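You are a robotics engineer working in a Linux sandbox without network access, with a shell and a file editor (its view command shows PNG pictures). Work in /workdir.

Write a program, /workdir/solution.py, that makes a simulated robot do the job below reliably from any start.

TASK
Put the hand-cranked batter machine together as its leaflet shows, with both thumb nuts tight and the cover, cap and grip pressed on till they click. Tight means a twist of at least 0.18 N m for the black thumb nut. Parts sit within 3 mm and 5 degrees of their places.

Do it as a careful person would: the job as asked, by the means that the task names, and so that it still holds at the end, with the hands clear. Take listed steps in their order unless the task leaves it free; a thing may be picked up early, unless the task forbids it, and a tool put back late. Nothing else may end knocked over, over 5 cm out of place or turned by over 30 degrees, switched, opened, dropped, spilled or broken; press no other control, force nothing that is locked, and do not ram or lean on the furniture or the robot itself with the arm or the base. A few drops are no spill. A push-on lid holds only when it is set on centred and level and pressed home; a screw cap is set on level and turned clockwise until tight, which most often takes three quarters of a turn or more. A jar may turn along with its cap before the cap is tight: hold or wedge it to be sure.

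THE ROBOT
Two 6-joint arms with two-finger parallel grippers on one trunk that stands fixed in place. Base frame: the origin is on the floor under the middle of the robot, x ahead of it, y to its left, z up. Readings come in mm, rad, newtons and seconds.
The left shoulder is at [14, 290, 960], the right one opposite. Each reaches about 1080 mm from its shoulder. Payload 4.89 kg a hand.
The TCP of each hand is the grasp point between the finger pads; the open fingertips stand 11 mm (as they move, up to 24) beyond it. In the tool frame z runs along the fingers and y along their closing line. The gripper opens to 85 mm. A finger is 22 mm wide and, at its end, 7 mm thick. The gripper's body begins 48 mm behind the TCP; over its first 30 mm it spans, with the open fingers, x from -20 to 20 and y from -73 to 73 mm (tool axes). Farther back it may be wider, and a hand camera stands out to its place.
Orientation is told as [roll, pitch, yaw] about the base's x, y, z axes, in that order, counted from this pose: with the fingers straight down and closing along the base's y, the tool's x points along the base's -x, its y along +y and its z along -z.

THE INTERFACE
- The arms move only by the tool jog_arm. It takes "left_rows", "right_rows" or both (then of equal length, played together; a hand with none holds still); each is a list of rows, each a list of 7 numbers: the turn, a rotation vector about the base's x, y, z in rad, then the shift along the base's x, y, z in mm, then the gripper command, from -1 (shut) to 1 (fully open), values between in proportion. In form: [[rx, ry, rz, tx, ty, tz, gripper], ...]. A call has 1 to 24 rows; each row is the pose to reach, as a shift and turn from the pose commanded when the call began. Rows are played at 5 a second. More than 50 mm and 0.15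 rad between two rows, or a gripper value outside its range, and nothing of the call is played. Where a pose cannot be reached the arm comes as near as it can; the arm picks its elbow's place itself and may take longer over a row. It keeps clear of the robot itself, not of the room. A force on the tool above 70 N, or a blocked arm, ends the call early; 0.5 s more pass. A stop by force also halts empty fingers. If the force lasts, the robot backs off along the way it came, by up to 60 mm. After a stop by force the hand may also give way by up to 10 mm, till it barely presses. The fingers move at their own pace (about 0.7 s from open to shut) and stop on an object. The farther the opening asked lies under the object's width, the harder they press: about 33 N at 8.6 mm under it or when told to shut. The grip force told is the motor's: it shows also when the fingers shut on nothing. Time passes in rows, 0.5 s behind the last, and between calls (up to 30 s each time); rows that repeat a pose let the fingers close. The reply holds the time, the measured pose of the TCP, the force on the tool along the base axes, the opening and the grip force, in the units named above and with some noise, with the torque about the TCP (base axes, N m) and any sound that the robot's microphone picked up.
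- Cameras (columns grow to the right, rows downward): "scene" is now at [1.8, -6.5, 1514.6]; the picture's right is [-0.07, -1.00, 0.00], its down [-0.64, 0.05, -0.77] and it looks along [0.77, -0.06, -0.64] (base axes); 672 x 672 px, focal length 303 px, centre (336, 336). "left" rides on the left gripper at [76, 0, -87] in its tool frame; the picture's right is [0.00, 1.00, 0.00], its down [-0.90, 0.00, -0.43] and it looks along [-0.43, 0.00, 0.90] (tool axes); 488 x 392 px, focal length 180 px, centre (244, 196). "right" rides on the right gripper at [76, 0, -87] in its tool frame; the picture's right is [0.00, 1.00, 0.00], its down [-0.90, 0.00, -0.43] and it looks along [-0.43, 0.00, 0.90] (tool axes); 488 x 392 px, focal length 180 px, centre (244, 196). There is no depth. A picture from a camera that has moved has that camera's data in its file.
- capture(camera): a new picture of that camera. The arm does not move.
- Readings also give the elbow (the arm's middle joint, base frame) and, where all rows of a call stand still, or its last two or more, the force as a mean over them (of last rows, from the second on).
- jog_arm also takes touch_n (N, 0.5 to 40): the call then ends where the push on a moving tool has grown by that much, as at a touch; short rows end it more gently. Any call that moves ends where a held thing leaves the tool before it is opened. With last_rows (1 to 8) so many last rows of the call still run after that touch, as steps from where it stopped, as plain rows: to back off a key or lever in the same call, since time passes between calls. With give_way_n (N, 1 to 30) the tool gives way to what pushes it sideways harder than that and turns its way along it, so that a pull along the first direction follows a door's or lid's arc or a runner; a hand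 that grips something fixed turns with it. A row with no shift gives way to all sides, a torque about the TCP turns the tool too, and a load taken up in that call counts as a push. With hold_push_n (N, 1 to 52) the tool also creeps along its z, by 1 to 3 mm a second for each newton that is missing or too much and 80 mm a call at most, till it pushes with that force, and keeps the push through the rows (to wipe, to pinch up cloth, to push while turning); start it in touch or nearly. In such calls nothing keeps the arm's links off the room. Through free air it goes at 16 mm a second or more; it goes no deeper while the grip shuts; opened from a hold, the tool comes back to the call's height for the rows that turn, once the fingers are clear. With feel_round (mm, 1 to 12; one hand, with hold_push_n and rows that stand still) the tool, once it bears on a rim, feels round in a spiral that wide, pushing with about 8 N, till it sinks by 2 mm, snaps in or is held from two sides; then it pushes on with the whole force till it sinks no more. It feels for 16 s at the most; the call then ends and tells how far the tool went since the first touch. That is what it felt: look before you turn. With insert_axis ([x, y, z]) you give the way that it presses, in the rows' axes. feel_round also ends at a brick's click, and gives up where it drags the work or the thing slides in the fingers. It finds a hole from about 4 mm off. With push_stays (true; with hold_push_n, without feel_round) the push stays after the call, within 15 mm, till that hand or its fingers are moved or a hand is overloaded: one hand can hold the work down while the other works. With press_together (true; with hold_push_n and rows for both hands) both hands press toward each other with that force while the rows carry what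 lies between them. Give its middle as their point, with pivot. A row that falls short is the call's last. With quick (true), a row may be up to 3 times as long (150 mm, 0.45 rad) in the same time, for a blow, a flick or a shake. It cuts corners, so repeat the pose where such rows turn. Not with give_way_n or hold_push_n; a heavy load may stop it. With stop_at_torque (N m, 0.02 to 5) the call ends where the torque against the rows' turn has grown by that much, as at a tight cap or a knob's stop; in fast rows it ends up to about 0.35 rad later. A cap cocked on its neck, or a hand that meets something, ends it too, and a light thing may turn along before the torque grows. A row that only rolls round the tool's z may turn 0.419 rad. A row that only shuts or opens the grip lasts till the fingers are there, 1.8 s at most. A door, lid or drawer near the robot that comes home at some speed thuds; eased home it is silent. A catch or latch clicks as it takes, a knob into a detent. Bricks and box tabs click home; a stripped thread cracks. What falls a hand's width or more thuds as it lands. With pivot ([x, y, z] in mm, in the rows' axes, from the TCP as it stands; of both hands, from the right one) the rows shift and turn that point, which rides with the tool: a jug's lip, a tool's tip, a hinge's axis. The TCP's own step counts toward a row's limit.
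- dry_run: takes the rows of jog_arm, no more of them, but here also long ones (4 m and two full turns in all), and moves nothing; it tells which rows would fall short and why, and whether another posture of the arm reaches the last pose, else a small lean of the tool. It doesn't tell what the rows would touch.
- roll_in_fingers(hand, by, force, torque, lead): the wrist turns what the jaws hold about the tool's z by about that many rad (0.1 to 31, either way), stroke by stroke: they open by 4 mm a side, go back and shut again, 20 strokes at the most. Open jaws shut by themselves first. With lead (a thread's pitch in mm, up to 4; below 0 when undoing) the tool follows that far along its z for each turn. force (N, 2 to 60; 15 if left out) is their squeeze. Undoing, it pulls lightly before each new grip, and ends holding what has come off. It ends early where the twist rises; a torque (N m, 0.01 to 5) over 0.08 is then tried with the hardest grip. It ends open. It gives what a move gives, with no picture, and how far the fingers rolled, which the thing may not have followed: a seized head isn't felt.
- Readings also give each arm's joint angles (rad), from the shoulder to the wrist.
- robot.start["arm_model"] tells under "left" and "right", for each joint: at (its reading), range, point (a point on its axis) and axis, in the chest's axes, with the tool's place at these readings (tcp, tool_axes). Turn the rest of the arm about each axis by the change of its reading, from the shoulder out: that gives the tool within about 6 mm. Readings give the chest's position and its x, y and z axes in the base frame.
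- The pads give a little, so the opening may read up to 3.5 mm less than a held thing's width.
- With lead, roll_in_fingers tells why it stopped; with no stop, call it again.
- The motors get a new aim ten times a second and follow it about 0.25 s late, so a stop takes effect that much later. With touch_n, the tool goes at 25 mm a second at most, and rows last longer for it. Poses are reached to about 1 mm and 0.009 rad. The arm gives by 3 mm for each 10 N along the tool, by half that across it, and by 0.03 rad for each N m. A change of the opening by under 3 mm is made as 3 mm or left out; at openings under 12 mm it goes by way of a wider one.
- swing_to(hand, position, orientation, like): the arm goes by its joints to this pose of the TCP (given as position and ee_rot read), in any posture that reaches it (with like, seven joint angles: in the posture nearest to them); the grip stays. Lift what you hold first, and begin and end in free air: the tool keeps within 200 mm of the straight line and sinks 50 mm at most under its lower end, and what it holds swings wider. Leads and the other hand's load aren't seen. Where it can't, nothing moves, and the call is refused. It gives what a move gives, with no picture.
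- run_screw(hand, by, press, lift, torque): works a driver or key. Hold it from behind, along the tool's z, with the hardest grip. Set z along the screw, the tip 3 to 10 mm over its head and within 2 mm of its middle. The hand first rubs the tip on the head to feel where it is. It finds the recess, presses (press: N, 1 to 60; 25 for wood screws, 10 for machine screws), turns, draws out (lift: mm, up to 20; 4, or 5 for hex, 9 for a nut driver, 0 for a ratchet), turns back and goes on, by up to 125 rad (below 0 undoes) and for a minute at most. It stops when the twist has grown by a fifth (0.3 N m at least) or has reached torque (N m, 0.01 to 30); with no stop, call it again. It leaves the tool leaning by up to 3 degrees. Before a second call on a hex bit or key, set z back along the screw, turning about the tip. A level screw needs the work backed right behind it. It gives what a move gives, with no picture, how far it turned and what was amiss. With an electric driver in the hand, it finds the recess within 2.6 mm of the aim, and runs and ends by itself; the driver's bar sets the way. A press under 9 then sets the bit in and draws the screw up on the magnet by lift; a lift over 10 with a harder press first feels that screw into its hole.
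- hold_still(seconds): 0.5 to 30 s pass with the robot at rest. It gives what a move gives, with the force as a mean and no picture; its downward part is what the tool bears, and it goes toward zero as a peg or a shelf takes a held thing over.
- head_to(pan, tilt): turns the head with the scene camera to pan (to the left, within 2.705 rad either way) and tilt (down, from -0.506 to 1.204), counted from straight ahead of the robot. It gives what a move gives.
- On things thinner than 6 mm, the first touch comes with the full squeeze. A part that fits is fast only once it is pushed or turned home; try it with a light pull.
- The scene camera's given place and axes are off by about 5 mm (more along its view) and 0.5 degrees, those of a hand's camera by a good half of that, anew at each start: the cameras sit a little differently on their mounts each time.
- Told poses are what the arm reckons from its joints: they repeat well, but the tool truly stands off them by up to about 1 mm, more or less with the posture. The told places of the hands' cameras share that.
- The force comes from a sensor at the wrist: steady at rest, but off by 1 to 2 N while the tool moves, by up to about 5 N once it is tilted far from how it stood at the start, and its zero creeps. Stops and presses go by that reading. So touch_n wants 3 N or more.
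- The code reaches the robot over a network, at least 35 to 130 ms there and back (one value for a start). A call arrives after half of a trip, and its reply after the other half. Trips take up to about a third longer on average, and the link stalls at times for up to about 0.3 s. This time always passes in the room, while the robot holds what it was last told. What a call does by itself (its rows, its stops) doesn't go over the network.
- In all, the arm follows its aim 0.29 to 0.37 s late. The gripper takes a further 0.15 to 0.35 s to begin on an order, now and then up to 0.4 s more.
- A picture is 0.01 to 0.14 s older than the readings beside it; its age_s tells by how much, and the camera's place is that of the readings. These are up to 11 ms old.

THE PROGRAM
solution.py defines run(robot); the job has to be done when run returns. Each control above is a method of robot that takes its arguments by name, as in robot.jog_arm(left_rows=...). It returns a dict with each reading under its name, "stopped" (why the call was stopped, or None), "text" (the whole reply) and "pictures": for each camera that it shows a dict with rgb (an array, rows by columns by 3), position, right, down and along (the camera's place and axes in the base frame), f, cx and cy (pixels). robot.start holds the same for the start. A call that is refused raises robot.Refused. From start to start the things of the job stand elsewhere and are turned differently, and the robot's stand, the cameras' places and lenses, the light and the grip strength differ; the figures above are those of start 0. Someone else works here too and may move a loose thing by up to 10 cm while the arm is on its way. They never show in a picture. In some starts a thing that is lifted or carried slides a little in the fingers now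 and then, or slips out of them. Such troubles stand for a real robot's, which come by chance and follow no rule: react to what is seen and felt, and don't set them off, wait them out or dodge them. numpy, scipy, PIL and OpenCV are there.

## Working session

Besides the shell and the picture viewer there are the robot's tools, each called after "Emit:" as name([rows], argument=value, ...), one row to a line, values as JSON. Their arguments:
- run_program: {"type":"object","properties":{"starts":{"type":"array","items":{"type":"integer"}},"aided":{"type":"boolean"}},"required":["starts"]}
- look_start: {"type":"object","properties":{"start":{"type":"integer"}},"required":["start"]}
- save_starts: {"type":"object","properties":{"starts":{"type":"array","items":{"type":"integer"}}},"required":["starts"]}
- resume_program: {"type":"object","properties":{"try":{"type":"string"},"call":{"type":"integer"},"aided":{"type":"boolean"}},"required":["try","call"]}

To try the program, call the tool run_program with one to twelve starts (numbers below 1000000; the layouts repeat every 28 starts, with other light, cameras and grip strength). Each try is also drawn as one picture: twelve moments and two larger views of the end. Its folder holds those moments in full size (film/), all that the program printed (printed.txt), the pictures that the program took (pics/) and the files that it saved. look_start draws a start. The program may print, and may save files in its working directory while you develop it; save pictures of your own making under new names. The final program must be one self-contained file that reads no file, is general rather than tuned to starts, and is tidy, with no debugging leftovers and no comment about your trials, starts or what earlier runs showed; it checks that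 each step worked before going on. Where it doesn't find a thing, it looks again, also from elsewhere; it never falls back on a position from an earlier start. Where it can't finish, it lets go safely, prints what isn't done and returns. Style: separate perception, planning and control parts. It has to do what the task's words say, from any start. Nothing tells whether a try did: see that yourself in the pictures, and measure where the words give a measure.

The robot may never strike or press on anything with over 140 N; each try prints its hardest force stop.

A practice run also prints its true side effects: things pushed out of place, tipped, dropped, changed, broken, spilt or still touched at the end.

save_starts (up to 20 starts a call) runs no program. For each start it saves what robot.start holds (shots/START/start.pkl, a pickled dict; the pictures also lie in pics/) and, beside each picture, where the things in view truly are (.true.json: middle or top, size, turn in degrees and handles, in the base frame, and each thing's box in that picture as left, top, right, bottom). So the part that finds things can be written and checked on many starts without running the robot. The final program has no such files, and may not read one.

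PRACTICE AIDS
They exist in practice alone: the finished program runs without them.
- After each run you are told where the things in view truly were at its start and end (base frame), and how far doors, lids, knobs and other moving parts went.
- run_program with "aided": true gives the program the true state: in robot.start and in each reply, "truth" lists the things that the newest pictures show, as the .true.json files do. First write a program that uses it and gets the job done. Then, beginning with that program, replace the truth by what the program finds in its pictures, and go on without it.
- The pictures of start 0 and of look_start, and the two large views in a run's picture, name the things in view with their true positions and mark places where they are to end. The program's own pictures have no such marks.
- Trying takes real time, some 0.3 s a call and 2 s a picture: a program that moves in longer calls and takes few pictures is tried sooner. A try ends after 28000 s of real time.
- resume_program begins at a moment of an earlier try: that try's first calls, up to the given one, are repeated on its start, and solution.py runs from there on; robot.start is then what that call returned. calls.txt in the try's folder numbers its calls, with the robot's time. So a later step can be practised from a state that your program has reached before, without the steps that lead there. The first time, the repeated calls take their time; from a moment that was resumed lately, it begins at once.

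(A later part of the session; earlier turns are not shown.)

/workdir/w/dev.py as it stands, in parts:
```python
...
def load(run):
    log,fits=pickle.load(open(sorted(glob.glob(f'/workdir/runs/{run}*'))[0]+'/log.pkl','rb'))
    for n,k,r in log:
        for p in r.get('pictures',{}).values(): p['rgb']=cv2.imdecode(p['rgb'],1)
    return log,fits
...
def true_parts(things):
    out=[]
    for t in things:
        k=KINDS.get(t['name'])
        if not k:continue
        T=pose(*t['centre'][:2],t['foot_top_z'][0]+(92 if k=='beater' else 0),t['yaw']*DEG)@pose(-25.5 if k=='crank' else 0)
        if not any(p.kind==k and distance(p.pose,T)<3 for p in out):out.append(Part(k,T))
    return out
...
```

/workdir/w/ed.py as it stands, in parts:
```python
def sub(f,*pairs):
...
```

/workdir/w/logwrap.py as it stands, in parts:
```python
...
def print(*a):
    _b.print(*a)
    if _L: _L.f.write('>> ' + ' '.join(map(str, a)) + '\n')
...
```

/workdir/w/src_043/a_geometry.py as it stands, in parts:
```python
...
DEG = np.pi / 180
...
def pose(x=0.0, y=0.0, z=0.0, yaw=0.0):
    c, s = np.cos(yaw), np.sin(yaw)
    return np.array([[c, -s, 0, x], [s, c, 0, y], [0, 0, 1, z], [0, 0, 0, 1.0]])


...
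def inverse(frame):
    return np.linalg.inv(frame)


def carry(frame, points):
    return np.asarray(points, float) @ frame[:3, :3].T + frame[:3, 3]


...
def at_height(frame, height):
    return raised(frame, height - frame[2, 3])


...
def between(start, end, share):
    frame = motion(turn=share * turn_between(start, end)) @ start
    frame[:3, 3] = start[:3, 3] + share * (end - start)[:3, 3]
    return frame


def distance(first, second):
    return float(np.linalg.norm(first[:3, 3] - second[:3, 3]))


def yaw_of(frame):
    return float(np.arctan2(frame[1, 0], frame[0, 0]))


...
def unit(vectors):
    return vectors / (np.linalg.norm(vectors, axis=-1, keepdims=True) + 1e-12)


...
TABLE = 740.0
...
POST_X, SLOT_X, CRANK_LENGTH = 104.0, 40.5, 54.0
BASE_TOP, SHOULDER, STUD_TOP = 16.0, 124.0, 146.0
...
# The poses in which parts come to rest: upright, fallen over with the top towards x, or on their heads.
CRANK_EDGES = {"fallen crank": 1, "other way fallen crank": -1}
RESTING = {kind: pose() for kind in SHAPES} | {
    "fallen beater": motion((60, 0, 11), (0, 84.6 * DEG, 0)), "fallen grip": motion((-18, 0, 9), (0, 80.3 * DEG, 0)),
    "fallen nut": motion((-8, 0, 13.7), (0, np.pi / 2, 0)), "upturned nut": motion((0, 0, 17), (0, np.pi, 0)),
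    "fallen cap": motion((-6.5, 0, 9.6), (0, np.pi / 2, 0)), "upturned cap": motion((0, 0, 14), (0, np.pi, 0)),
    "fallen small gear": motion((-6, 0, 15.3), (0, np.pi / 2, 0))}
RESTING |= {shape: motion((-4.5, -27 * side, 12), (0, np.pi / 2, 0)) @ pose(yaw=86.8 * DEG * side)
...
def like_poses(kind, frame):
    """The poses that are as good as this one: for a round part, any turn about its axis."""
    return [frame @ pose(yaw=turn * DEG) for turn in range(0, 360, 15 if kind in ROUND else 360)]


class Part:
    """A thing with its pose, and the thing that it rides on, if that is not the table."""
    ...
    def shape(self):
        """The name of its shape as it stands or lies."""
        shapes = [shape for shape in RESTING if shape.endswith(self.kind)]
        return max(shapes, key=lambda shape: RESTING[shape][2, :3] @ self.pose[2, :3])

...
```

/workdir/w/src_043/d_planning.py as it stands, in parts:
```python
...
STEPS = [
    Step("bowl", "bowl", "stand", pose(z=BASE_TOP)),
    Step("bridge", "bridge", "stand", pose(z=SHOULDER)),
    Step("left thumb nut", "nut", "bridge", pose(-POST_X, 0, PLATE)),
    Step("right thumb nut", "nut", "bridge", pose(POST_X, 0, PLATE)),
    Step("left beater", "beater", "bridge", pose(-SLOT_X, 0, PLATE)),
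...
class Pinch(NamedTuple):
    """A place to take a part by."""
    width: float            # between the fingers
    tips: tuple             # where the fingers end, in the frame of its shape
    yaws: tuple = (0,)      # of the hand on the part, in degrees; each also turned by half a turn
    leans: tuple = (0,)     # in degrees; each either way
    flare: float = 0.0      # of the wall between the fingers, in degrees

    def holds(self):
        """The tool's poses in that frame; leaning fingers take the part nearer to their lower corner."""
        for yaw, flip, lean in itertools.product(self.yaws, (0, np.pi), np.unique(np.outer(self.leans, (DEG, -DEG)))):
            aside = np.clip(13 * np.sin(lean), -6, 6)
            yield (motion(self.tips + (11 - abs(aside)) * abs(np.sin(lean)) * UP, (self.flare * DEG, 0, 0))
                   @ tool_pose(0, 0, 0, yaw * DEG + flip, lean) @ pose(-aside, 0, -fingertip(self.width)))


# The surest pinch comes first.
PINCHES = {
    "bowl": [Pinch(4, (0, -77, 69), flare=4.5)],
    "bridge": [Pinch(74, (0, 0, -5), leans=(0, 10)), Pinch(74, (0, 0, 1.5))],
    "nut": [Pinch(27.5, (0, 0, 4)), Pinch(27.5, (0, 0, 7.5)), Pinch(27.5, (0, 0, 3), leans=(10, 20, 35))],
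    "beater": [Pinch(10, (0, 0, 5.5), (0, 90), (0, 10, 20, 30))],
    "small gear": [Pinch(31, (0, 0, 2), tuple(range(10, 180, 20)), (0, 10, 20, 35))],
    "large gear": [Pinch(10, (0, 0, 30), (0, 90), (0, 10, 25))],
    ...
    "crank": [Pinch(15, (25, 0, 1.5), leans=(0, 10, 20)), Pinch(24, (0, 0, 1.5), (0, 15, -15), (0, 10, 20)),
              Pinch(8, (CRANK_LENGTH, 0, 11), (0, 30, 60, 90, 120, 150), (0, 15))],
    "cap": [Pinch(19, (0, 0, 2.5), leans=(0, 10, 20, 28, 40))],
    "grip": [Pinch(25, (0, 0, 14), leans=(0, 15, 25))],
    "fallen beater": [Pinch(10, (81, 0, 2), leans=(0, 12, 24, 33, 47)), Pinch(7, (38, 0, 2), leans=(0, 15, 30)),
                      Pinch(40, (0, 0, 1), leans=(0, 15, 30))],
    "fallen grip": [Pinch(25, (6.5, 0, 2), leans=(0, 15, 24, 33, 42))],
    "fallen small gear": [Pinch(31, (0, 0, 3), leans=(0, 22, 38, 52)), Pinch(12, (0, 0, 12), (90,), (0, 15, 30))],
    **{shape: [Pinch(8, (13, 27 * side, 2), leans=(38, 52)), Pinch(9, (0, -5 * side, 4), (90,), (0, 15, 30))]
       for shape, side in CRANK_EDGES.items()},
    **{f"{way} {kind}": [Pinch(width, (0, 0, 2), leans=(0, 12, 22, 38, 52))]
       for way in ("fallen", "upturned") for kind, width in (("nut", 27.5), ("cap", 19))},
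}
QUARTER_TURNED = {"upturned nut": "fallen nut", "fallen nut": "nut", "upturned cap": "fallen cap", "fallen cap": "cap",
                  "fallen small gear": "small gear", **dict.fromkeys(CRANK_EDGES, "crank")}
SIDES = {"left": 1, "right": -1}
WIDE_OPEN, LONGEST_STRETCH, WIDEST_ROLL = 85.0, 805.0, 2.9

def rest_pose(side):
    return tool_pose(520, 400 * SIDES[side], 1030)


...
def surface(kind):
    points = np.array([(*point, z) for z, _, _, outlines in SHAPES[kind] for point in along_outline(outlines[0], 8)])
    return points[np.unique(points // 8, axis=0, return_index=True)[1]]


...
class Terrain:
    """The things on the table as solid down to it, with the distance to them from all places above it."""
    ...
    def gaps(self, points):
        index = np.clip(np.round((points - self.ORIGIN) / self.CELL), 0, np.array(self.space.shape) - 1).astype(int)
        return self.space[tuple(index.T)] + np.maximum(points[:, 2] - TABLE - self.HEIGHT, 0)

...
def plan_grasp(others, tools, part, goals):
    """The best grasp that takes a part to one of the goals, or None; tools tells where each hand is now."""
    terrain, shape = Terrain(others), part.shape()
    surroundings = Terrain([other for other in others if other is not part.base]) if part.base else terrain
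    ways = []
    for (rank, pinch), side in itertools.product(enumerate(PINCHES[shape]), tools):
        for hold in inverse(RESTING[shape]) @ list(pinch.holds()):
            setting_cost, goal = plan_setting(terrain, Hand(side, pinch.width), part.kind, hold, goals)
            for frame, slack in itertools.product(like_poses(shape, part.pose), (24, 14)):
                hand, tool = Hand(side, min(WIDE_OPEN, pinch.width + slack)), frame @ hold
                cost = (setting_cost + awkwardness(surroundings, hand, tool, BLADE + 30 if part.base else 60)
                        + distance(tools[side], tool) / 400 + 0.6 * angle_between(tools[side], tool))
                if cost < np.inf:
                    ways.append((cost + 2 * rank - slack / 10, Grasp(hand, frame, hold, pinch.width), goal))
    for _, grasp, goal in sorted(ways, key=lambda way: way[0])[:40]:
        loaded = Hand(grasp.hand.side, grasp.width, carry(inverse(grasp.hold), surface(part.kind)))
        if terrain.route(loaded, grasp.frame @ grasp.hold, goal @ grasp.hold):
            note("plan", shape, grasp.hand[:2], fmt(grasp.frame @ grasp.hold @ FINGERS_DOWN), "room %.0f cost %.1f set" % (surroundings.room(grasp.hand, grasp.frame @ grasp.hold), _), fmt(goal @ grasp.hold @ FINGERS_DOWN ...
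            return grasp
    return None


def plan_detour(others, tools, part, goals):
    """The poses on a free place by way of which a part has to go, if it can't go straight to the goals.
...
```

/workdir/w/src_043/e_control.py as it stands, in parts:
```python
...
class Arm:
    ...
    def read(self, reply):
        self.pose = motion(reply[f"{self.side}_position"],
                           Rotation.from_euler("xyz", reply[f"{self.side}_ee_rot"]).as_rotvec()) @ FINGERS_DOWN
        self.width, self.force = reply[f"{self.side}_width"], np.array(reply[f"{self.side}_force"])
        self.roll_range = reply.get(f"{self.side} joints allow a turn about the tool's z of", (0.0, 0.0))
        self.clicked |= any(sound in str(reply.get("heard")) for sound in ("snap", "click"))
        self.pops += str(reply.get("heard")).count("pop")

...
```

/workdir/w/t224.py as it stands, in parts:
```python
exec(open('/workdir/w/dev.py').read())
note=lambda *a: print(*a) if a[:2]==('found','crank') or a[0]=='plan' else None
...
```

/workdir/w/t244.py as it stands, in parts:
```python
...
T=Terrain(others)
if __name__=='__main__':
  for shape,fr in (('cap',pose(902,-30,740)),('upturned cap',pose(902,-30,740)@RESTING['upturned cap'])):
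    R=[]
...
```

```bash
cd /workdir && cat src/b_vision.py
```

```text
# ======================================================================================
# Perception: pictures, the hand cameras' mounts, and shapes fitted to the edges seen
# ======================================================================================

# How each surface differs from the table in brightness (where that is sure), redness and yellowness.
TINTS = {"table": (0, 0, 0), "steel": (0, 0, 0), "bevel": (0, 0, 0), "mirror": (0, 0, 0), "black": (-1, 0, 0),
         "white": (0.8, 0, 0), "green": (0, -0.29, 0), "red": (0, 0.6, 0.3), "gold": (0, 0.15, 0.42),
         "wood": (0, 0.3, 0.38), "brown": (0, 0.29, 0.29), "cream": (0, 0.05, 0.17), "clear": (0, -0.06, -0.09)}

# Each colour's brightness, with redness and yellowness as shares of it; and how far these may stray.
HUES = {"green": ((0.58, -0.45, -0.1), (0.5, 0.25, 0.3)), "red": ((0.45, 1.1, 0.6), (0.5, 0.55, 0.4)),
        "gold": ((0.6, 0.26, 0.7), (0.6, 0.2, 0.27)), "wood": ((0.6, 0.3, 0.44), (0.5, 0.15, 0.2)),
        "brown": ((0.45, 0.47, 0.46), (0.45, 0.2, 0.2)), "black": ((0.2, 0, 0), (0.28, 0.25, 0.25)),
        "clear": ((0.88, -0.07, -0.1), (0.6, 0.08, 0.08)), "cream": ((0.7, 0.07, 0.2), (0.6, 0.14, 0.14)),
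        "steel": ((0.85, 0, -0.02), (0.9, 0.12, 0.12)), "white": ((1.4, 0, 0), (0.45, 0.12, 0.12))}

NOMINAL_MOUNT = motion((76.2, 0, -86.2), (0, -25.49 * DEG, 0)) @ pose(yaw=90 * DEG)

# Straight edges in the outline of one half of the open gripper: both ends, in the tool frame.
GRIPPER_EDGES = np.array([
    [11.94, -72.01, -54.07, 11.94, -73.69, -40.79], [7.28, -65.75, -32.58, 7.28, -60.81, -30.78],
    [7.14, -55.73, -21.45, 7.14, -55.65, -3.65], [10.73, -49.18, 1.59, 10.73, -49.15, 7.57],
    [11.02, -48.00, 8.02, 11.02, -42.56, 7.72], [7.36, -42.50, 11.30, -4.66, -42.50, 11.31],
    [-10.64, -42.50, 7.39, -10.67, -42.50, -23.98], [16.75, -30.78, -46.82, 16.75, -21.06, -58.17],
    [10.74, -14.79, -48.14, 10.73, -8.21, -48.14], [11.57, -7.14, -48.77, 8.46, -0.84, -48.77],
    [22.69, -36.43, -57.86, 22.69, -27.84, -67.28], [-12.14, -58.65, -56.70, -12.14, -60.56, -40.72],
]).reshape(-1, 2, 3)


def sample(image, pixels):
    """The image's values at an array of (column, row) places, of shape (a, b, 2)."""
    return cv2.remap(image, pixels.astype(np.float32), None, cv2.INTER_LINEAR, borderMode=cv2.BORDER_REPLICATE)


class View:
    """A picture with its camera's pose, as channels of brightness, redness and yellowness."""

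    def __init__(self, picture, mount=None, width=None):
        self.f = picture["f"]
        self.centre = np.array([picture["cx"], picture["cy"]]) - 0.5
        self.camera = np.eye(4)
        self.camera[:3] = np.c_[picture["right"], picture["down"], picture["along"], picture["position"]]
        rgb = np.asarray(picture["rgb"], np.float32)
        self.free = np.ones(rgb.shape[:2], np.uint8)
        if mount is not None:
            self.tool = self.camera @ inverse(NOMINAL_MOUNT)
            self.camera = self.tool @ mount
            self.mask_gripper(width)
        self.free = cv2.erode(self.free, np.ones((5, 5), np.uint8), borderValue=0)
        self.rgb = rgb / self.white(rgb)
        mix = np.float32([[1 / 3, 1, 0.5], [1 / 3, -1, 0.5], [1 / 3, 0, -1]])
        self.channels = self.rgb @ mix
        self.slopes = [ndimage.gaussian_filter(self.channels, (0.8, 0.8, 0), order=order)
                       for order in ((0, 1, 0), (1, 0, 0))]

    def mask_gripper(self, width):
        for half, corners in hand_links(width):
            points = [(x, *corner) for corner in corners for x in (half, -half)]
            pixels = np.round(self.project(carry(self.tool, points))).astype(np.int32)
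            cv2.fillConvexPoly(self.free, cv2.convexHull(pixels), 0)

    def mask_part(self, part):
        for z, _, _, outlines in SHAPES[part.kind]:
            for line in outlines:
                pixels = self.project(carry(part.pose, np.c_[line, np.full(len(line), z)]))
                cv2.drawContours(self.free, [np.round(pixels).astype(np.int32)], 0, 0, cv2.FILLED)

    def white(self, rgb):
        """The colour of the grey table top: the usual one among the brighter pixels that fall on it."""
        rows, cols = np.multiply(np.nonzero(self.free[::4, ::4]), 4)
        places = self.on_plane(np.c_[cols, rows], TABLE)[:, :2]
        on_table = np.all((places > WORK_AREA[0] + 50) & (places < WORK_AREA[1] - 50), axis=1)
        pixels = cv2.blur(rgb, (5, 5))[rows, cols][on_table | (on_table.sum() < 200)] + 1
        return np.median(pixels[pixels.min(1) >= np.percentile(pixels.min(1), 50)], axis=0)

    def likeness(self, colour, pixels):
        """How much the picture has this colour at these places, from 0 to 1."""
        hue = sample(self.channels, pixels)
        hue[..., 1:] /= np.maximum(hue[..., :1], 0.15)
        usual, stray = HUES[colour]
        return np.clip(1.5 - (((hue - usual) / stray) ** 2).sum(-1), 0, 1)

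    def project(self, points):
        local = (points - self.camera[:3, 3]) @ self.camera[:3, :3]
        return local[..., :2] / np.maximum(local[..., 2:], 5.0) * self.f + self.centre

    def rays(self, pixels):
        flat = (np.asarray(pixels, float) - self.centre) / self.f
        return np.concatenate([flat, np.ones_like(flat[..., :1])], -1) @ self.camera[:3, :3].T

    def on_plane(self, pixels, height, frame=np.eye(4)):
        """Where these pixels' rays reach a height of the frame, in that frame."""
        eye = carry(inverse(frame), self.camera[:3, 3])
        rays = self.rays(pixels) @ frame[:3, :3]
        return eye + rays * ((height - eye[2]) / np.minimum(rays[..., 2], -1e-3))[..., None]

    def shows(self, pixels):
        limit = np.array(self.free.shape[::-1]) - 1
        index = np.clip(np.round(pixels), 0, limit).astype(int)
        return self.free[index[..., 1], index[..., 0]] > 0


def peaks(profiles, offsets, pull=0.0):
    """The place and height of the best peak in each row; pull favours those near the middle."""
    inner = profiles[:, 1:-1]
    is_peak = (inner >= profiles[:, :-2]) & (inner > profiles[:, 2:]) & (inner > 0)
    best = np.argmax(is_peak * inner / (1 + pull * offsets[1:-1] ** 2), axis=1)
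    rows = np.arange(len(best))
    before, top, after = (profiles[rows, best + k] for k in range(3))
    fraction = np.clip(0.5 * (before - after) / np.minimum(before - 2 * top + after, -1e-9), -1, 1)
    return offsets[best + 1] + fraction * (offsets[1] - offsets[0]), top * is_peak[rows, best]


def robust_solve(misses, weights, spread, softness, start):
    """The parameters, each held near zero by its spread, that make the misses (pixels) least."""
    scaled = start / spread
    for _ in range(6):
        now = misses(scaled * spread)
        slopes = np.array([misses((scaled + 1e-3 * e) * spread) - now for e in np.eye(len(spread))]) / 1e-3
        trust = weights / (1 + (now / softness) ** 2)
        scaled = scaled - np.linalg.solve((slopes * trust) @ slopes.T + np.eye(len(spread)),
                                          slopes @ (trust * now) + scaled)
    return scaled * spread


def find_mount(picture):
    """The camera's true pose in the tool frame, from the open gripper's outline; and its support."""
    view = View(picture)
    view.camera = NOMINAL_MOUNT
    bright = np.asarray(picture["rgb"], np.float32).max(2)
    edges = np.r_[GRIPPER_EDGES, GRIPPER_EDGES[:, ::-1] * [1, -1, 1]]
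    along = np.repeat(edges[:, 1] - edges[:, 0], 10, axis=0)
    points = np.repeat(edges[:, 0], 10, axis=0) + along * np.tile(np.linspace(0.05, 0.95, 10), len(edges))[:, None]
    tangents = unit(view.project(points + 0.01 * along) - view.project(points))
    normals = tangents[:, ::-1] * [1, -1]

    shifts = np.array(list(itertools.product(np.arange(-12, 12.1, 1.5), repeat=3)))
    pixels = view.project(points - shifts[:, None])
    contrast = sample(bright, pixels + 3 * normals) - sample(bright, pixels - 3 * normals)
    error = np.r_[shifts[np.argmax(np.clip(contrast, 0, 60).sum(1))], np.zeros(4)]

    def outline(values):
        view.camera = motion(NOMINAL_MOUNT[:3, 3] + values[:3], values[3:6])
        view.camera[:3, :3] = view.camera[:3, :3] @ NOMINAL_MOUNT[:3, :3]
        return view.project(points) + values[6] * normals

    def misses(values):
        return ((outline(values) - seen) * normals).sum(1)

    for reach in (5, 3, 3):
        offsets = np.arange(-reach, reach + 0.1, 0.25)
        lines = outline(error)[:, None] + normals[:, None] * offsets[:, None]
        profiles = sum(sample(bright, lines + k * tangents[:, None]) for k in (-0.7, 0, 0.7)) / 3
        found, strength = peaks(ndimage.gaussian_filter1d(profiles, 2.8, axis=1, order=1), offsets)
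        seen = outline(error) + normals * found[:, None]
        error = robust_solve(misses, 10 * np.clip(strength / 5, 0, 1), np.array([5, 5, 5, 0.005, 0.005, 0.005, 0.3]),
                             reach / 12, error)
    support = np.mean((np.abs(misses(error)) < 0.4) & (strength > 1))
    return view.camera, support


class Edges:
    """The edges that a part would show in a view, with the other parts before and behind it."""

    FINE = 3

    def __init__(self, view, part, others=(), most=700):
        self.view = view
        self.points, self.normals = np.zeros((0, 3)), np.zeros((0, 2))
        self.contrast, self.colours = np.zeros((0, 3)), np.zeros(0, str)
        own = view.project(part.corners())
        corner = np.maximum(np.floor(own.min(0)) - 4, 0)
        far_corner = np.minimum(np.ceil(own.max(0)) + 4, view.free.shape[::-1])
        size = (far_corner - corner).astype(int) * self.FINE
        if size.min() > 8 * self.FINE:
            spans = [(other, view.project(other.corners()[::5])) for other in others]
            slices = self.stack(part, [other for other, span in spans
                                       if np.all(span.max(0) > corner) and np.all(span.min(0) < far_corner)])
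            order = np.zeros(size[::-1], np.uint16)
            for number, piece in enumerate(slices, 1):
                cv2.fillPoly(order, [np.round((line - corner) * self.FINE * 16).astype(np.int32) for line in piece[5]],
                             number, shift=4)
            self.trace(order, corner, slices, part, most)

    def stack(self, part, others):
        """All slices from the bottom up, in which order they hide each other from above."""
        slices = []
        for owner, each in enumerate([part, *others]):
            for z, colour, is_top, outlines in SHAPES[each.kind]:
                if colour != "clear" or owner == 0:
                    origin = each.pose[:3, 3] + z * each.pose[:3, 2]
                    lines = [self.view.project(origin + line @ each.pose[:3, :2].T) for line in outlines]
                    slices.append((origin[2], owner, z, colour, is_top, lines))
        return sorted(slices, key=lambda piece: piece[0])

    def trace(self, order, corner, slices, part, most):
        names = list(TINTS)
        owner = np.array([-1] + [s[1] for s in slices])
        height = np.array([0.0] + [s[2] for s in slices])
        colour = np.array([0] + [names.index(s[3]) for s in slices])
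        face = (2 * colour + [False, *(s[4] for s in slices)] + 32 * (owner == 0)).astype(np.uint8)
        faces, rim = face[order], 3 * self.FINE
        inside = np.zeros(order.shape, bool)
        inside[rim:-rim, rim:-rim] = True
        over = np.zeros(order.shape, bool)
        for axis, way in itertools.product((0, 1), (1, -1)):
            over |= (np.roll(faces, way, axis) != faces) & (np.roll(order, way, axis) < order)
        rows, cols = np.nonzero(over & inside & (faces >= 32))
        visible = np.nonzero(self.view.shows(np.c_[cols, rows] / self.FINE + corner))[0]
        chosen = np.random.default_rng(0).permutation(visible)[:min(most, len(visible) // 2)]
        rows, cols = rows[chosen], cols[chosen]

        disc = np.array([p for p in itertools.product(range(-3, 4), repeat=2) if np.hypot(*p) < 3.3])
        alike = faces[rows[:, None] + disc[:, 1], cols[:, None] + disc[:, 0]] == faces[rows, cols][:, None]
        normals = unit(-(alike @ disc.astype(float)))

        def beside(pixels):
            step = np.round(normals * pixels * self.FINE).astype(int)
            return order[rows + step[:, 1], cols + step[:, 0]]

        front, back, farther, within = order[rows, cols], beside(0.7), beside(2), beside(-2)
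        tints = np.array(list(TINTS.values()))
        contrast = tints[colour[back]] - tints[colour[front]]
        tinted = np.linalg.norm(contrast, axis=1) > 0.15
        alone = (face[farther] == face[back]) & (face[within] == face[front])
        outer = (owner[back] != 0) & (owner[farther] != 0)
        mirror = names.index("mirror")
        keep = ((alone | outer | tinted & (colour[farther] == colour[back])) & (face[back] != face[front])
                & (colour[front] != mirror) & (colour[back] != mirror))
        pixels = np.c_[cols, rows][keep] / self.FINE + corner
        self.points = self.view.on_plane(pixels, height[front[keep]], part.pose)
        self.normals = normals[keep]
        self.contrast = (unit(contrast) * tinted[:, None])[keep]
        self.colours = np.array(names)[colour[front[keep]]]

    def strength(self, pixels):
        """How much the picture has the expected edge at these places: a row for each edge point."""
        slope = sum(sample(self.view.slopes[k], pixels) * self.normals[:, k, None, None] for k in (0, 1))
        expected = (slope * self.contrast[:, None]).sum(2)
        any_kind = np.linalg.norm(slope * [0.7, 1, 1], axis=2)
        return np.where(self.contrast.any(1)[:, None], expected, any_kind) * self.view.shows(pixels)

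    def pixels(self, frame):
        return self.view.project(carry(frame, self.points))

    def match(self, frame, reach):
        """Finds the picture's edge next to each edge point."""
        offsets = np.arange(-reach - 0.5, reach + 0.6, 0.5)
        start = self.pixels(frame)
        found, strength = peaks(self.strength(start[:, None] + self.normals[:, None] * offsets[:, None]),
                                offsets, pull=2 / reach ** 2)
        self.seen = start + self.normals * found[:, None]
        self.weights = np.clip((strength - 0.008) / 0.04, 0, 1)

    def misses(self, frame):
        return ((self.pixels(frame) - self.seen) * self.normals).sum(1)

    def colouring(self, frame):
        """How well the picture has the part's colours inside its edges; bare metal and glass take any."""
        inside = self.pixels(frame)[:, None] - self.normals[:, None] * np.array([1.0, 2.0, 3.5])[:, None]
        shares = [self.view.likeness(colour, inside[self.colours == colour]).max(1)
                  for colour in set(self.colours) - {"steel", "bevel", "white", "clear"}]
        return float(np.concatenate(shares).mean()) if shares else 1.0


def search(view, part, others, reach, yaws=(0.0,), axes=(0, 1)):
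    """The best pose within reach along two of the part's axes, and among these turns; and its score."""
    step = distance(view.camera, part.pose) / view.f
    steps = np.arange(-np.ceil(reach / step), np.ceil(reach / step) + 1) * step
    shifts = np.array(list(itertools.product(steps, repeat=2))) @ part.pose[:3, list(axes)].T
    best = (part.pose, 0.0)
    for yaw in yaws:
        frame = part.pose @ pose(yaw=yaw)
        edges = Edges(view, part.at(frame), others, most=300)
        if len(edges.points) >= 15:
            strength = edges.strength(view.project(carry(frame, edges.points)[:, None] + shifts))
            scores = np.tanh(strength / 0.06).mean(0)
            if scores.max() > best[1]:
                best = (motion(shifts[np.argmax(scores)]) @ frame, float(scores.max()))
    return best


def refine(views, part, others, spread, pivot=np.eye(4), reaches=(3, 2, 1.5)):
    """Fits the pose to the edges; the spread tells how free it is along and about the pivot's axes.

    Gives the pose and the share of the edges that the pictures bear out.
    """
    spread = np.r_[np.maximum(spread, 1e-6), 0.15]
    error = np.zeros(7)

    def frame(values):
        return part.pose @ pivot @ motion(values[:3], values[3:6]) @ inverse(pivot)

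    def misses(values):
        return np.concatenate([edges.misses(frame(values)) for edges in sets]) + values[6]

    for reach in reaches:
        sets = [Edges(view, part.at(frame(error)), others) for view in views]
        sets = [edges for edges in sets if len(edges.points) >= 15]
        if not sets:
            return part.pose, 0.0
        for edges in sets:
            edges.match(frame(error), reach)
        weights = np.concatenate([edges.weights for edges in sets])
        error = robust_solve(misses, weights, spread, reach / 3, error)
    return frame(error), float(np.mean((np.abs(misses(error)) < 0.8) & (weights > 0.15)))
```

```bash
cd /workdir && cat w/x_drop2.py && python - <<'EOF'
import pickle,numpy as np,collections
C=pickle.load(open('w/drops.pkl','rb'));R=collections.defaultdict(list)
for c in C:
    P=[(k,T) for (k,T,b),h in zip(c['state']['parts'],c['state'].get('handled',[1]*99)) if k==c['kind']]
    d=min(np.hypot(*(T[:2,3]-c['true'][:2])) for k,T in P)
    R[c['kind']].append('%d/z%d/t%d'%(d,c['true'][2]-740,c['true'][4]))
for k,v in R.items(): print(k,' '.join(v))
EOF
for d in runs/025_*; do echo "$d: $(grep -E '^>>|dropped' $d/calls_log.txt | sed 's/^ *//;s/>> //' | tr '\n' ';' | cut -c1-600)"; done
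```

```text
_line_up=Assembly.line_up
_seen=set();_rng=None
def _dropping_line_up(self,arm,step):
    global _rng
    if _rng is None: _rng=np.random.default_rng(int(abs(arm.robot.start['pictures']['scene']['position'][0])*1000) if 'pictures' in arm.robot.start and 'scene' in arm.robot.start['pictures'] else 0)
    if step.name not in _seen:
        _seen.add(step.name)
        if _rng.random()<{'bowl':.2,'bridge':.25,'nut':.3,'beater':.25,'small gear':.25,'large gear':.3,'cover':.4,'crank':.5,'cap':.7,'grip':.9}[step.kind]:
            T=Terrain(self.bench.others(arm.part))
            route=T.route(arm.hand(),arm.aim,plan_look(T,arm.hand(),step.kind,arm.hold,self.setting(arm,self.goals(step))))
            rows=[];play=arm.play;arm.play=lambda poses,**o:rows.extend(poses);arm.move(*route,step=30.0);arm.play=play
            k=int(_rng.integers(0,2 if step.kind=='beater' else 5));rows=rows[:k+3];arm.part=None
            g=[2*w/85-1 for w in (arm.opening,arm.width+3)];arm.opening=arm.width+3
            arm.jog([np.r_[turn_between(arm.aim,p),(p-arm.aim)[:3,3],g[i>=k]].tolist() for i,p in enumerate(rows)],rows[-1])
            raise Mishap('TEST DROP %d'%k)
    return _line_up(self,arm,step)
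Assembly.line_up=_dropping_line_up
nut 34/z8/t180 40/z14/t90 8/z14/t90 19/z8/t0 8/z8/t0 15/z8/t180 29/z8/t180 93/z8/t0 106/z8/t0 57/z8/t0 2/z8/t0 1/z8/t0 13/z14/t90 24/z8/t180 23/z8/t0 20/z14/t90 7/z8/t0 4/z8/t0
beater 91/z8/t85 72/z37/t126 89/z8/t85 154/z8/t85 83/z29/t75 88/z26/t71 117/z11/t90 11/z109/t87 96/z8/t85 83/z11/t91 133/z8/t85 5/z109/t87 85/z11/t91 158/z8/t85 101/z8/t85 161/z9/t83 26/z124/t70 111/z8/t85 113/z8/t85
small gear 15/z6/t0 8/z6/t0 39/z6/t0 28/z22/t0 7/z6/t0 6/z6/t0 44/z6/t180 32/z6/t0 83/z6/t180 47/z6/t0 19/z6/t0 19/z6/t0 13/z6/t0 30/z10/t162 47/z6/t0 48/z6/t0 4/z6/t0 2/z6/t0
large gear 54/z24/t0 121/z24/t0 51/z24/t0 84/z24/t0 77/z24/t0 113/z24/t0 74/z24/t0 85/z24/t0
cover 31/z14/t0 36/z14/t0 20/z14/t0 44/z14/t0 19/z14/t0 10/z14/t0 13/z14/t0 116/z20/t12
crank 23/z15/t0 67/z15/t0 32/z15/t0 67/z15/t0 123/z15/t0 104/z-725/t0 27/z15/t0 10/z15/t0
grip 13/z18/t0 37/z12/t80 132/z12/t80 659/z-722/t139 96/z12/t80 56/z12/t80 9/z12/t80
cap 45/z10/t90 111/z7/t0 18/z7/t180 2/z7/t0
runs/025_start42: bowl: it isn't where it was;bridge: TEST DROP 4;left small gear: TEST DROP 4;right small gear: TEST DROP 3;right small gear: no hand can get at it;right small gear: no hand can get at it;right small gear: no hand can get at it;right small gear: no hand can get at it;right small gear: no hand can get at it;Stopped: the right small gear failed 6 times;Not done: right small gear, large gear, cover, crank, cap, grip;
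runs/025_start43: left thumb nut: TEST DROP 4;left thumb nut: no hand can get at it;left thumb nut: no hand can get at it;left thumb nut: no hand can get at it;left thumb nut: no hand can get at it;left thumb nut: no hand can get at it;Stopped: the left thumb nut failed 6 times;Not done: left thumb nut, right thumb nut, left beater, right beater, left small gear, right small gear, large gear, cover, crank, cap, grip;
runs/025_start44: left thumb nut: TEST DROP 2;left thumb nut: it stands on its head;right thumb nut: it slipped out of the fingers;right thumb nut: it isn't where it was;right thumb nut: it isn't where it was;right thumb nut: it isn't where it was;right thumb nut: it isn't where it was;right thumb nut: it isn't where it was;Stopped: the right thumb nut failed 6 times;Not done: right thumb nut, left beater, right beater, left small gear, right small gear, large gear, cover, crank, cap, grip;
runs/025_start45: right thumb nut: TEST DROP 1;large gear: TEST DROP 1;cover: TEST DROP 3;crank: TEST DROP 0;cap: TEST DROP 1;grip: TEST DROP 0;grip: there is no way there;The batter machine is together.;
runs/025_start46: bridge: TEST DROP 4;bridge: it doesn't go in;left small gear: TEST DROP 3;cover: TEST DROP 2;grip: TEST DROP 1;The batter machine is together.;
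runs/025_start47: left thumb nut: TEST DROP 0;right thumb nut: TEST DROP 2;left small gear: TEST DROP 1;large gear: it isn't where it was;cover: TEST DROP 1;cap: TEST DROP 0;grip: TEST DROP 2;The batter machine is together.;
runs/025_start60: right thumb nut: TEST DROP 0;right small gear: TEST DROP 0;large gear: TEST DROP 1;large gear: it slipped out of the fingers;cover: TEST DROP 4;crank: TEST DROP 3;cap: TEST DROP 2;cap: it doesn't go in;cap: it doesn't go in;cap: it doesn't go in;cap: it doesn't go in;cap: it stands on its head;Stopped: the cap failed 6 times;Not done: cap, grip;
runs/025_start61: bridge: TEST DROP 1;left thumb nut: TEST DROP 3;left beater: TEST DROP 0;left beater: no hand can get at it;left beater: no hand can get at it;left beater: no hand can get at it;left beater: no hand can get at it;left beater: no hand can get at it;Stopped: the left beater failed 6 times;Not done: left beater, right beater, left small gear, right small gear, large gear, cover, crank, cap, grip;
runs/025_start62: right thumb nut: TEST DROP 3;cover: TEST DROP 3;crank: TEST DROP 4;crank: the fingers met something on their way down;crank: it isn't where it was;crank: the fingers met something on their way down;crank: it isn't where it was;crank: the fingers met something on their way down;Stopped: the crank failed 6 times;Not done: crank, cap, grip;
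runs/025_start63: bowl: TEST DROP 4;left thumb nut: TEST DROP 1;left thumb nut: the fingers didn't close on it as they should;left thumb nut: no hand can get at it;left thumb nut: no hand can get at it;left thumb nut: no hand can get at it;left thumb nut: it isn't where it was;Stopped: the left thumb nut failed 6 times;Not done: left thumb nut, right thumb nut, left beater, right beater, left small gear, right small gear, large gear, cover, crank, cap, grip;
```

```bash
cd /workdir && cat > w/mc.py <<'EOF'
exec(open('/workdir/w/dev.py').read())
note=lambda *a:None
LY=pickle.load(open('/workdir/w/layouts.pkl','rb'))
MIX={'nut':{'nut':.5,'fallen nut':.3,'upturned nut':.2},'cap':{'cap':.4,'fallen cap':.3,'upturned cap':.3},'grip':{'grip':.15,'fallen grip':.85},
 'small gear':{'small gear':.85,'fallen small gear':.15},'large gear':{'large gear':1},'cover':{'cover':1},'crank':{'crank':.8,'fallen crank':.1,'other way fallen crank':.1},'beater':{'fallen beater':1}}
def scene(seed):
    rng=np.random.default_rng(seed);th,L=LY[int(rng.integers(28))];P=true_parts(th);n=int(rng.integers(2,13))
    if any(sum(p.kind==k for p in P)<c for k,c in (('nut',2),('beater',2),('small gear',2),('large gear',1),('cover',1),('crank',1),('grip',1),('bridge',1),('bowl',1))):return
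    bs=[p for p in P if p.kind=='beater']
    if not any(p.kind=='holder' for p in P):P.append(Part('holder',at_height(between(bs[0].pose,bs[1].pose,.5),740)))
    if not any(p.kind=='cap' for p in P):P.append(Part('cap',pose(905,-110,740)))
    P+=[Part('rest',at_height([p for p in P if p.kind=='bridge'][0].pose,740)),Part('leaflet',L)]
    done={'stand':[p for p in P if p.kind=='stand'][0]}
    for s in STEPS[:n+1]:
        goal=done[s.base].pose@s.offset;part=min([p for p in P if p.kind==s.kind and p not in done.values()],key=lambda p:distance(p.pose,goal))
        home=part.pose;part.pose=goal;done[s.name]=part
    others=[p for p in P if p is not part];shape=str(rng.choice(list(MIX[s.kind]),p=list(MIX[s.kind].values())))
    low=Terrain([p for p in others if p.pose[2,3]<745]);T=Terrain(others)
    for _ in range(50):
        d=unit((goal-home)[:2,3]);far,sd={'beater':(130,40),'grip':(70,35),'cap':(60,28)}.get(s.kind,(70,15))
        xy=home[:2,3]+d*rng.uniform(0,far)+rng.normal(0,sd,2)
        yaw=yaw_of(home)+rng.normal(0,.3) if shape in('cover','crank','large gear') else rng.uniform(0,6.28)
        for z,TT in ((740,low),(756,T)):
            f=pose(*xy,z,yaw);pts=carry(f,surface(shape))
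            if TT.gaps(pts+[0,0,2.5*(z>740)]).min()>0 and (z==740 or np.all(np.abs((inverse(done['stand'].pose)@f)[:2,3])<[116,60])):
                part.pose=f@RESTING[shape];return others,part,like_poses(s.kind,goal),(inverse(done['stand'].pose)@f)
if __name__=='__main__':
    seeds=range(int(sys.argv[1]),int(sys.argv[2])) if sys.argv[1].isdigit() else [int(l.split()[0]) for l in open(sys.argv[1]) if 'FAIL' in l][int(sys.argv[2])::2]
    tools={s:rest_pose(s) for s in SIDES}
    for seed in seeds:
        S=scene(seed)
        if not S:continue
        others,part,goals,rel=S;t=time.time();d=plan_detour(others,tools,part,goals);g=not d or plan_grasp(others,tools,part,d)
        print(seed,part.shape().replace(' ','_'),'ok' if g else 'FAIL','rel %.0f %.0f %.0f y%.0f'%(*rel[:3,3],yaw_of(rel)/DEG),'abs %.0f %.0f'%tuple(part.pose[:2,3]),'%.0fs'%(time.time()-t),flush=True)
EOF
(timeout 560 python w/mc.py 0 200 > w/o1.txt 2>&1 &) ; timeout 560 python w/mc.py 200 400 > w/o2.txt 2>&1; sleep 3; cat w/o1.txt w/o2.txt > w/mc0.txt; awk '{n[$2]++; if($3=="FAIL")f[$2]++} END{for(k in n)print k,f[k]+0,"/",n[k]}' w/mc0.txt; grep FAIL w/mc0.txt | sort -k2,2
```

```text
fallen_nut 9 / 21
large_gear 0 / 42
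fallen_crank 0 / 5
cap 0 / 17
fallen_beater 8 / 67
nut 1 / 25
fallen_grip 7 / 43
fallen_small_gear 1 / 11
crank 2 / 30
other_way_fallen_crank 0 / 6
upturned_cap 1 / 8
cover 0 / 43
grip 1 / 4
fallen_cap 2 / 10
upturned_nut 0 / 11
small_gear 1 / 54
124 crank FAIL rel -105 -89 0 y4 abs 685 50 2s
292 crank FAIL rel -115 -57 16 y-19 abs 735 54 2s
185 fallen_beater FAIL rel 79 137 0 y-153 abs 914 -81 2s
253 fallen_beater FAIL rel 345 174 0 y-18 abs 948 -396 1s
352 fallen_beater FAIL rel 244 38 0 y167 abs 852 -239 2s
355 fallen_beater FAIL rel 81 188 0 y30 abs 973 -139 1s
357 fallen_beater FAIL rel 265 222 0 y162 abs 992 -245 2s
368 fallen_beater FAIL rel 148 58 0 y-98 abs 859 -176 2s
385 fallen_beater FAIL rel 234 96 0 y127 abs 938 -229 2s
83 fallen_beater FAIL rel 375 248 0 y79 abs 1000 -476 2s
108 fallen_cap FAIL rel 45 79 0 y-54 abs 878 -59 1s
262 fallen_cap FAIL rel -7 90 0 y119 abs 856 -51 1s
101 fallen_grip FAIL rel 128 -72 0 y72 abs 696 -141 2s
119 fallen_grip FAIL rel 140 -75 0 y98 abs 691 -166 1s
147 fallen_grip FAIL rel 126 -79 0 y-148 abs 677 -141 2s
153 fallen_grip FAIL rel 102 -46 16 y91 abs 709 -151 1s
268 fallen_grip FAIL rel 87 -85 0 y-10 abs 675 -96 2s
93 fallen_grip FAIL rel 56 -88 0 y107 abs 683 -107 2s
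98 fallen_grip FAIL rel 53 -118 0 y-153 abs 694 -118 1s
167 fallen_nut FAIL rel 59 -88 0 y-138 abs 680 -96 2s
184 fallen_nut FAIL rel -31 -84 0 y-180 abs 742 5 2s
230 fallen_nut FAIL rel -32 -100 0 y155 abs 653 7 2s
29 fallen_nut FAIL rel -25 -81 0 y94 abs 695 -20 1s
311 fallen_nut FAIL rel 42 -85 0 y7 abs 712 -80 1s
326 fallen_nut FAIL rel -17 -91 0 y34 abs 668 21 2s
332 fallen_nut FAIL rel 60 -88 0 y-161 abs 698 -91 2s
364 fallen_nut FAIL rel -31 -86 0 y-16 abs 725 -6 1s
395 fallen_nut FAIL rel -62 -81 0 y9 abs 675 79 2s
238 fallen_small_gear FAIL rel 100 -34 16 y7 abs 721 -123 1s
316 grip FAIL rel 48 -82 0 y12 abs 713 -83 2s
142 nut FAIL rel -65 -82 0 y51 abs 702 29 3s
48 small_gear FAIL rel 142 11 0 y41 abs 767 -167 3s
217 upturned_cap FAIL rel -34 104 0 y67 abs 880 -25 2s
```

```bash
cd /workdir && cat w/ed.py && python - <<'EOF'
exec(open('w/ed.py').read())
sub('d',
'''Pinch(27.5, (0, 0, 3), leans=(10, 20, 35))],''','''Pinch(27.5, (0, 0, 3), leans=(10, 20, 35)),
            Pinch(27.5, (0, 0, 3), (0, 5, 10), (28, 42, 52), spare=True)],''',
'''    "small gear": [Pinch(31, (0, 0, 2), tuple(range(10, 180, 20)), (0, 10, 20, 35))],''',
'''    "small gear": [Pinch(31, (0, 0, 2), tuple(range(10, 180, 20)), (0, 10, 20, 35)),
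                   Pinch(31, (0, 0, 4), tuple(range(10, 180, 20)), (28, 42, 52), spare=True)],''',
'''(0, 30, 60, 90, 120, 150), (0, 15))],''','''(0, 30, 60, 90, 120, 150), (0, 15)),
              Pinch(15, (25, 0, 1.5), leans=(35, 50), spare=True),
              Pinch(8, (CRANK_LENGTH, 0, 13), tuple(range(0, 180, 15)), (30, 45), spare=True)],''',
'''leans=(0, 10, 20, 28, 40))],''','''leans=(0, 10, 20, 28, 40)),
            Pinch(19, (0, 0, 2.5), (0, 5, 10), (34, 43, 52), spare=True)],''',
'''leans=(0, 15, 25))],
    "fallen beater"''','''leans=(0, 15, 25)), Pinch(25, (0, 0, 14), (0, 5, 10), (35, 50), spare=True)],
    "fallen beater"''',
('''Pinch(7, (38, 0, 2), leans=(0, 15, 30)),''','''QUARTER_TURNED = {'''),
'''Pinch(7, (38, 0, 2), leans=(0, 15, 30)),
                      Pinch(40, (0, 0, 1), leans=(0, 15, 30)), *askew(10, (81, 0, 2)), *askew(7, (38, 0, 2))],
    "fallen grip": [Pinch(25, (6.5, 0, 2), leans=(0, 15, 24, 33, 42)), *askew(25, (6.5, 0, 2)),
                    *askew(36.5, (0, 0, 2), 90)],
    "fallen small gear": [Pinch(31, (0, 0, 3), leans=(0, 22, 38, 52)), *askew(12, (0, 0, 12), 90)],
    **{shape: [Pinch(8, (13, 27 * side, 2), leans=(38, 52)), *askew(9, (0, -5 * side, 4), 90)]
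       for shape, side in CRANK_EDGES.items()},
    "upturned nut": [Pinch(27.5, (0, 0, 2), leans=(0, 12, 22, 38, 52)), *askew(27.5, (0, 0, 2))],
    "upturned cap": [Pinch(19, (0, 0, 2), leans=(0, 12, 22, 38, 52)), *askew(19, (0, 0, 2))],
}
PINCHES |= {f"fallen {kind}": PINCHES[f"upturned {kind}"] + askew(height, (0, 0, 2), 90)
            for kind, height in (("nut", 17), ("cap", 14))}
QUARTER_TURNED = {''',
'''    flare: float = 0.0      # of the wall between the fingers, in degrees
''','''    flare: float = 0.0      # of the wall between the fingers, in degrees
    spare: bool = False     # it is for tight places, where no pinch before it will do
''',
'''# The surest pinch comes first.''','''def askew(width, tips, yaw=0):
    """Spare pinches, straight and askew, on a light part that the closing fingers square up."""
    return [Pinch(width, tips, yaws, (0, 15, 30, 42, 52), spare=True) for yaws in ((yaw,), (yaw - 20, yaw + 20))]


# The surest pinch comes first.''',
'''    for (rank, pinch), side in itertools.product(enumerate(PINCHES[shape]), tools):
        for hold in inverse(RESTING[shape]) @ list(pinch.holds()):
''','''    for rank, pinch in enumerate(PINCHES[shape]):
        if pinch.spare and ways:
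            break
        for side, hold in itertools.product(tools, inverse(RESTING[shape]) @ list(pinch.holds())):
''')
EOF
sed -n 44,104p src/d_planning.py
(timeout 560 python w/mc.py w/mc0.txt 0 > w/o1.txt 2>&1 &) ; timeout 560 python w/mc.py w/mc0.txt 1 > w/o2.txt 2>&1; sleep 20; cat w/o1.txt w/o2.txt | sort -k3,3 -k2,2
```

```text
def sub(f,*pairs):
    import glob
    f=glob.glob('/workdir/src/'+f+'_*')[0] if len(f)==1 else f
    s=open(f).read()
    for a,b in zip(pairs[::2],pairs[1::2]):
        if isinstance(a,tuple):
            i=s.index(a[0]);j=s.index(a[1],i) if a[1] else len(s);s=s[:i]+b+s[j:]
        else:
            assert a in s,(f,a)
            s=s.replace(a,b)
    open(f,'w').write(s)

class Pinch(NamedTuple):
    """A place to take a part by."""
    width: float            # between the fingers
    tips: tuple             # where the fingers end, in the frame of its shape
    yaws: tuple = (0,)      # of the hand on the part, in degrees; each also turned by half a turn
    leans: tuple = (0,)     # in degrees; each either way
    flare: float = 0.0      # of the wall between the fingers, in degrees
    spare: bool = False     # it is for tight places, where no pinch before it will do

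    def holds(self):
        """The tool's poses in that frame; leaning fingers take the part nearer to their lower corner."""
        for yaw, flip, lean in itertools.product(self.yaws, (0, np.pi), np.unique(np.outer(self.leans, (DEG, -DEG)))):
            aside = np.clip(13 * np.sin(lean), -6, 6)
            yield (motion(self.tips + (11 - abs(aside)) * abs(np.sin(lean)) * UP, (self.flare * DEG, 0, 0))
                   @ tool_pose(0, 0, 0, yaw * DEG + flip, lean) @ pose(-aside, 0, -fingertip(self.width)))


def askew(width, tips, yaw=0):
    """Spare pinches, straight and askew, on a light part that the closing fingers square up."""
    return [Pinch(width, tips, yaws, (0, 15, 30, 42, 52), spare=True) for yaws in ((yaw,), (yaw - 20, yaw + 20))]


# The surest pinch comes first.
PINCHES = {
    "bowl": [Pinch(4, (0, -77, 69), flare=4.5)],
    "bridge": [Pinch(74, (0, 0, -5), leans=(0, 10)), Pinch(74, (0, 0, 1.5))],
    "nut": [Pinch(27.5, (0, 0, 4)), Pinch(27.5, (0, 0, 7.5)), Pinch(27.5, (0, 0, 3), leans=(10, 20, 35)),
            Pinch(27.5, (0, 0, 3), (0, 5, 10), (28, 42, 52), spare=True)],
    "beater": [Pinch(10, (0, 0, 5.5), (0, 90), (0, 10, 20, 30))],
    "small gear": [Pinch(31, (0, 0, 2), tuple(range(10, 180, 20)), (0, 10, 20, 35)),
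                   Pinch(31, (0, 0, 4), tuple(range(10, 180, 20)), (28, 42, 52), spare=True)],
    "large gear": [Pinch(10, (0, 0, 30), (0, 90), (0, 10, 25))],
    "cover": [Pinch(68.5, (0, 0, 8), (0, 12, -12), (0, 15)), Pinch(68.5, (0, 0, 14), (0, 24, -24), (0, 15, 25)),
              *(Pinch(42, (x, 0, 10), leans=(0, 15, 25)) for x in (-SLOT_X - 2, SLOT_X + 2))],
    "crank": [Pinch(15, (25, 0, 1.5), leans=(0, 10, 20)), Pinch(24, (0, 0, 1.5), (0, 15, -15), (0, 10, 20)),
              Pinch(8, (CRANK_LENGTH, 0, 11), (0, 30, 60, 90, 120, 150), (0, 15)),
              Pinch(15, (25, 0, 1.5), leans=(35, 50), spare=True),
              Pinch(8, (CRANK_LENGTH, 0, 13), tuple(range(0, 180, 15)), (30, 45), spare=True)],
    "cap": [Pinch(19, (0, 0, 2.5), leans=(0, 10, 20, 28, 40)),
            Pinch(19, (0, 0, 2.5), (0, 5, 10), (34, 43, 52), spare=True)],
    "grip": [Pinch(25, (0, 0, 14), leans=(0, 15, 25)), Pinch(25, (0, 0, 14), (0, 5, 10), (35, 50), spare=True)],
    "fallen beater": [Pinch(10, (81, 0, 2), leans=(0, 12, 24, 33, 47)), Pinch(7, (38, 0, 2), leans=(0, 15, 30)),
                      Pinch(40, (0, 0, 1), leans=(0, 15, 30)), *askew(10, (81, 0, 2)), *askew(7, (38, 0, 2))],
    "fallen grip": [Pinch(25, (6.5, 0, 2), leans=(0, 15, 24, 33, 42)), *askew(25, (6.5, 0, 2)),
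                    *askew(36.5, (0, 0, 2), 90)],
    "fallen small gear": [Pinch(31, (0, 0, 3), leans=(0, 22, 38, 52)), *askew(12, (0, 0, 12), 90)],
    **{shape: [Pinch(8, (13, 27 * side, 2), leans=(38, 52)), *askew(9, (0, -5 * side, 4), 90)]
       for shape, side in CRANK_EDGES.items()},
    "upturned nut": [Pinch(27.5, (0, 0, 2), leans=(0, 12, 22, 38, 52)), *askew(27.5, (0, 0, 2))],
    "upturned cap": [Pinch(19, (0, 0, 2), leans=(0, 12, 22, 38, 52)), *askew(19, (0, 0, 2))],
}
PINCHES |= {f"fallen {kind}": PINCHES[f"upturned {kind}"] + askew(height, (0, 0, 2), 90)
            for kind, height in (("nut", 17), ("cap", 14))}
QUARTER_TURNED = {QUARTER_TURNED = {"upturned nut": "fallen nut", "fallen nut": "nut", "upturned cap": "fallen cap", "fallen cap": "cap",
                  "fallen small gear": "small gear", **dict.fromkeys(CRANK_EDGES, "crank")}
SIDES = {"left": 1, "right": -1}
WIDE_OPEN, LONGEST_STRETCH, WIDEST_ROLL = 85.0, 805.0, 2.9


def rest_pose(side):
                     ^
                     ^
    exec(open('/workdir/w/dev.py').read())
    exec(open('/workdir/w/dev.py').read())
    ~~~~^^^^^^^^^^^^^^^^^^^^^^^^^^^^^^^^^^
    ~~~~^^^^^^^^^^^^^^^^^^^^^^^^^^^^^^^^^^
  File "/workdir/src/d_planning.py", line 98
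  File "/workdir/src/d_planning.py", line 98
  File "/workdir/w/mc.py", line 1, in <module>
  File "/workdir/w/mc.py", line 1, in <module>
  File "<string>", line 6, in <module>
  File "<string>", line 6, in <module>
Traceback (most recent call last):
Traceback (most recent call last):
SyntaxError: '{' was never closed
SyntaxError: '{' was never closed
    QUARTER_TURNED = {QUARTER_TURNED = {"upturned nut": "fallen nut", "fallen nut": "nut", "upturned cap": "fallen cap", "fallen cap": "cap",
    QUARTER_TURNED = {QUARTER_TURNED = {"upturned nut": "fallen nut", "fallen nut": "nut", "upturned cap": "fallen cap", "fallen cap": "cap",
```

```bash
cd /workdir && python - <<'EOF'
exec(open('w/ed.py').read())
sub('d','QUARTER_TURNED = {QUARTER_TURNED = {','QUARTER_TURNED = {',
'''        if pinch.spare and ways:
''','''        if pinch.spare and (ways or any(goal[2, 3] > TABLE + SHOULDER for goal in goals)):
''','# it is for tight places, where no pinch before it will do','# it only serves to get the part out of a tight place, to a free one')
EOF
timeout 560 python w/mc.py w/mc0.txt 0 > w/o1.txt 2>&1 & timeout 560 python w/mc.py w/mc0.txt 1 > w/o2.txt 2>&1; wait; cat w/o1.txt w/o2.txt | sort -k3,3 -k2,2
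```

```text
185 fallen_beater FAIL rel 79 137 0 y-153 abs 914 -81 3s
253 fallen_beater FAIL rel 345 174 0 y-18 abs 948 -396 2s
352 fallen_beater FAIL rel 244 38 0 y167 abs 852 -239 2s
355 fallen_beater FAIL rel 81 188 0 y30 abs 973 -139 2s
368 fallen_beater FAIL rel 148 58 0 y-98 abs 859 -176 2s
108 fallen_cap FAIL rel 45 79 0 y-54 abs 878 -59 3s
262 fallen_cap FAIL rel -7 90 0 y119 abs 856 -51 2s
119 fallen_grip FAIL rel 140 -75 0 y98 abs 691 -166 2s
153 fallen_grip FAIL rel 102 -46 16 y91 abs 709 -151 2s
93 fallen_grip FAIL rel 56 -88 0 y107 abs 683 -107 2s
184 fallen_nut FAIL rel -31 -84 0 y-180 abs 742 5 3s
29 fallen_nut FAIL rel -25 -81 0 y94 abs 695 -20 3s
311 fallen_nut FAIL rel 42 -85 0 y7 abs 712 -80 3s
326 fallen_nut FAIL rel -17 -91 0 y34 abs 668 21 3s
364 fallen_nut FAIL rel -31 -86 0 y-16 abs 725 -6 3s
217 upturned_cap FAIL rel -34 104 0 y67 abs 880 -25 5s
124 crank ok rel -105 -89 0 y4 abs 685 50 4s
292 crank ok rel -115 -57 16 y-19 abs 735 54 4s
357 fallen_beater ok rel 265 222 0 y162 abs 992 -245 2s
385 fallen_beater ok rel 234 96 0 y127 abs 938 -229 2s
83 fallen_beater ok rel 375 248 0 y79 abs 1000 -476 2s
101 fallen_grip ok rel 128 -72 0 y72 abs 696 -141 2s
147 fallen_grip ok rel 126 -79 0 y-148 abs 677 -141 2s
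268 fallen_grip ok rel 87 -85 0 y-10 abs 675 -96 2s
98 fallen_grip ok rel 53 -118 0 y-153 abs 694 -118 2s
167 fallen_nut ok rel 59 -88 0 y-138 abs 680 -96 3s
230 fallen_nut ok rel -32 -100 0 y155 abs 653 7 3s
332 fallen_nut ok rel 60 -88 0 y-161 abs 698 -91 2s
395 fallen_nut ok rel -62 -81 0 y9 abs 675 79 3s
238 fallen_small_gear ok rel 100 -34 16 y7 abs 721 -123 2s
316 grip ok rel 48 -82 0 y12 abs 713 -83 3s
142 nut ok rel -65 -82 0 y51 abs 702 29 4s
48 small_gear ok rel 142 11 0 y41 abs 767 -167 4s
```

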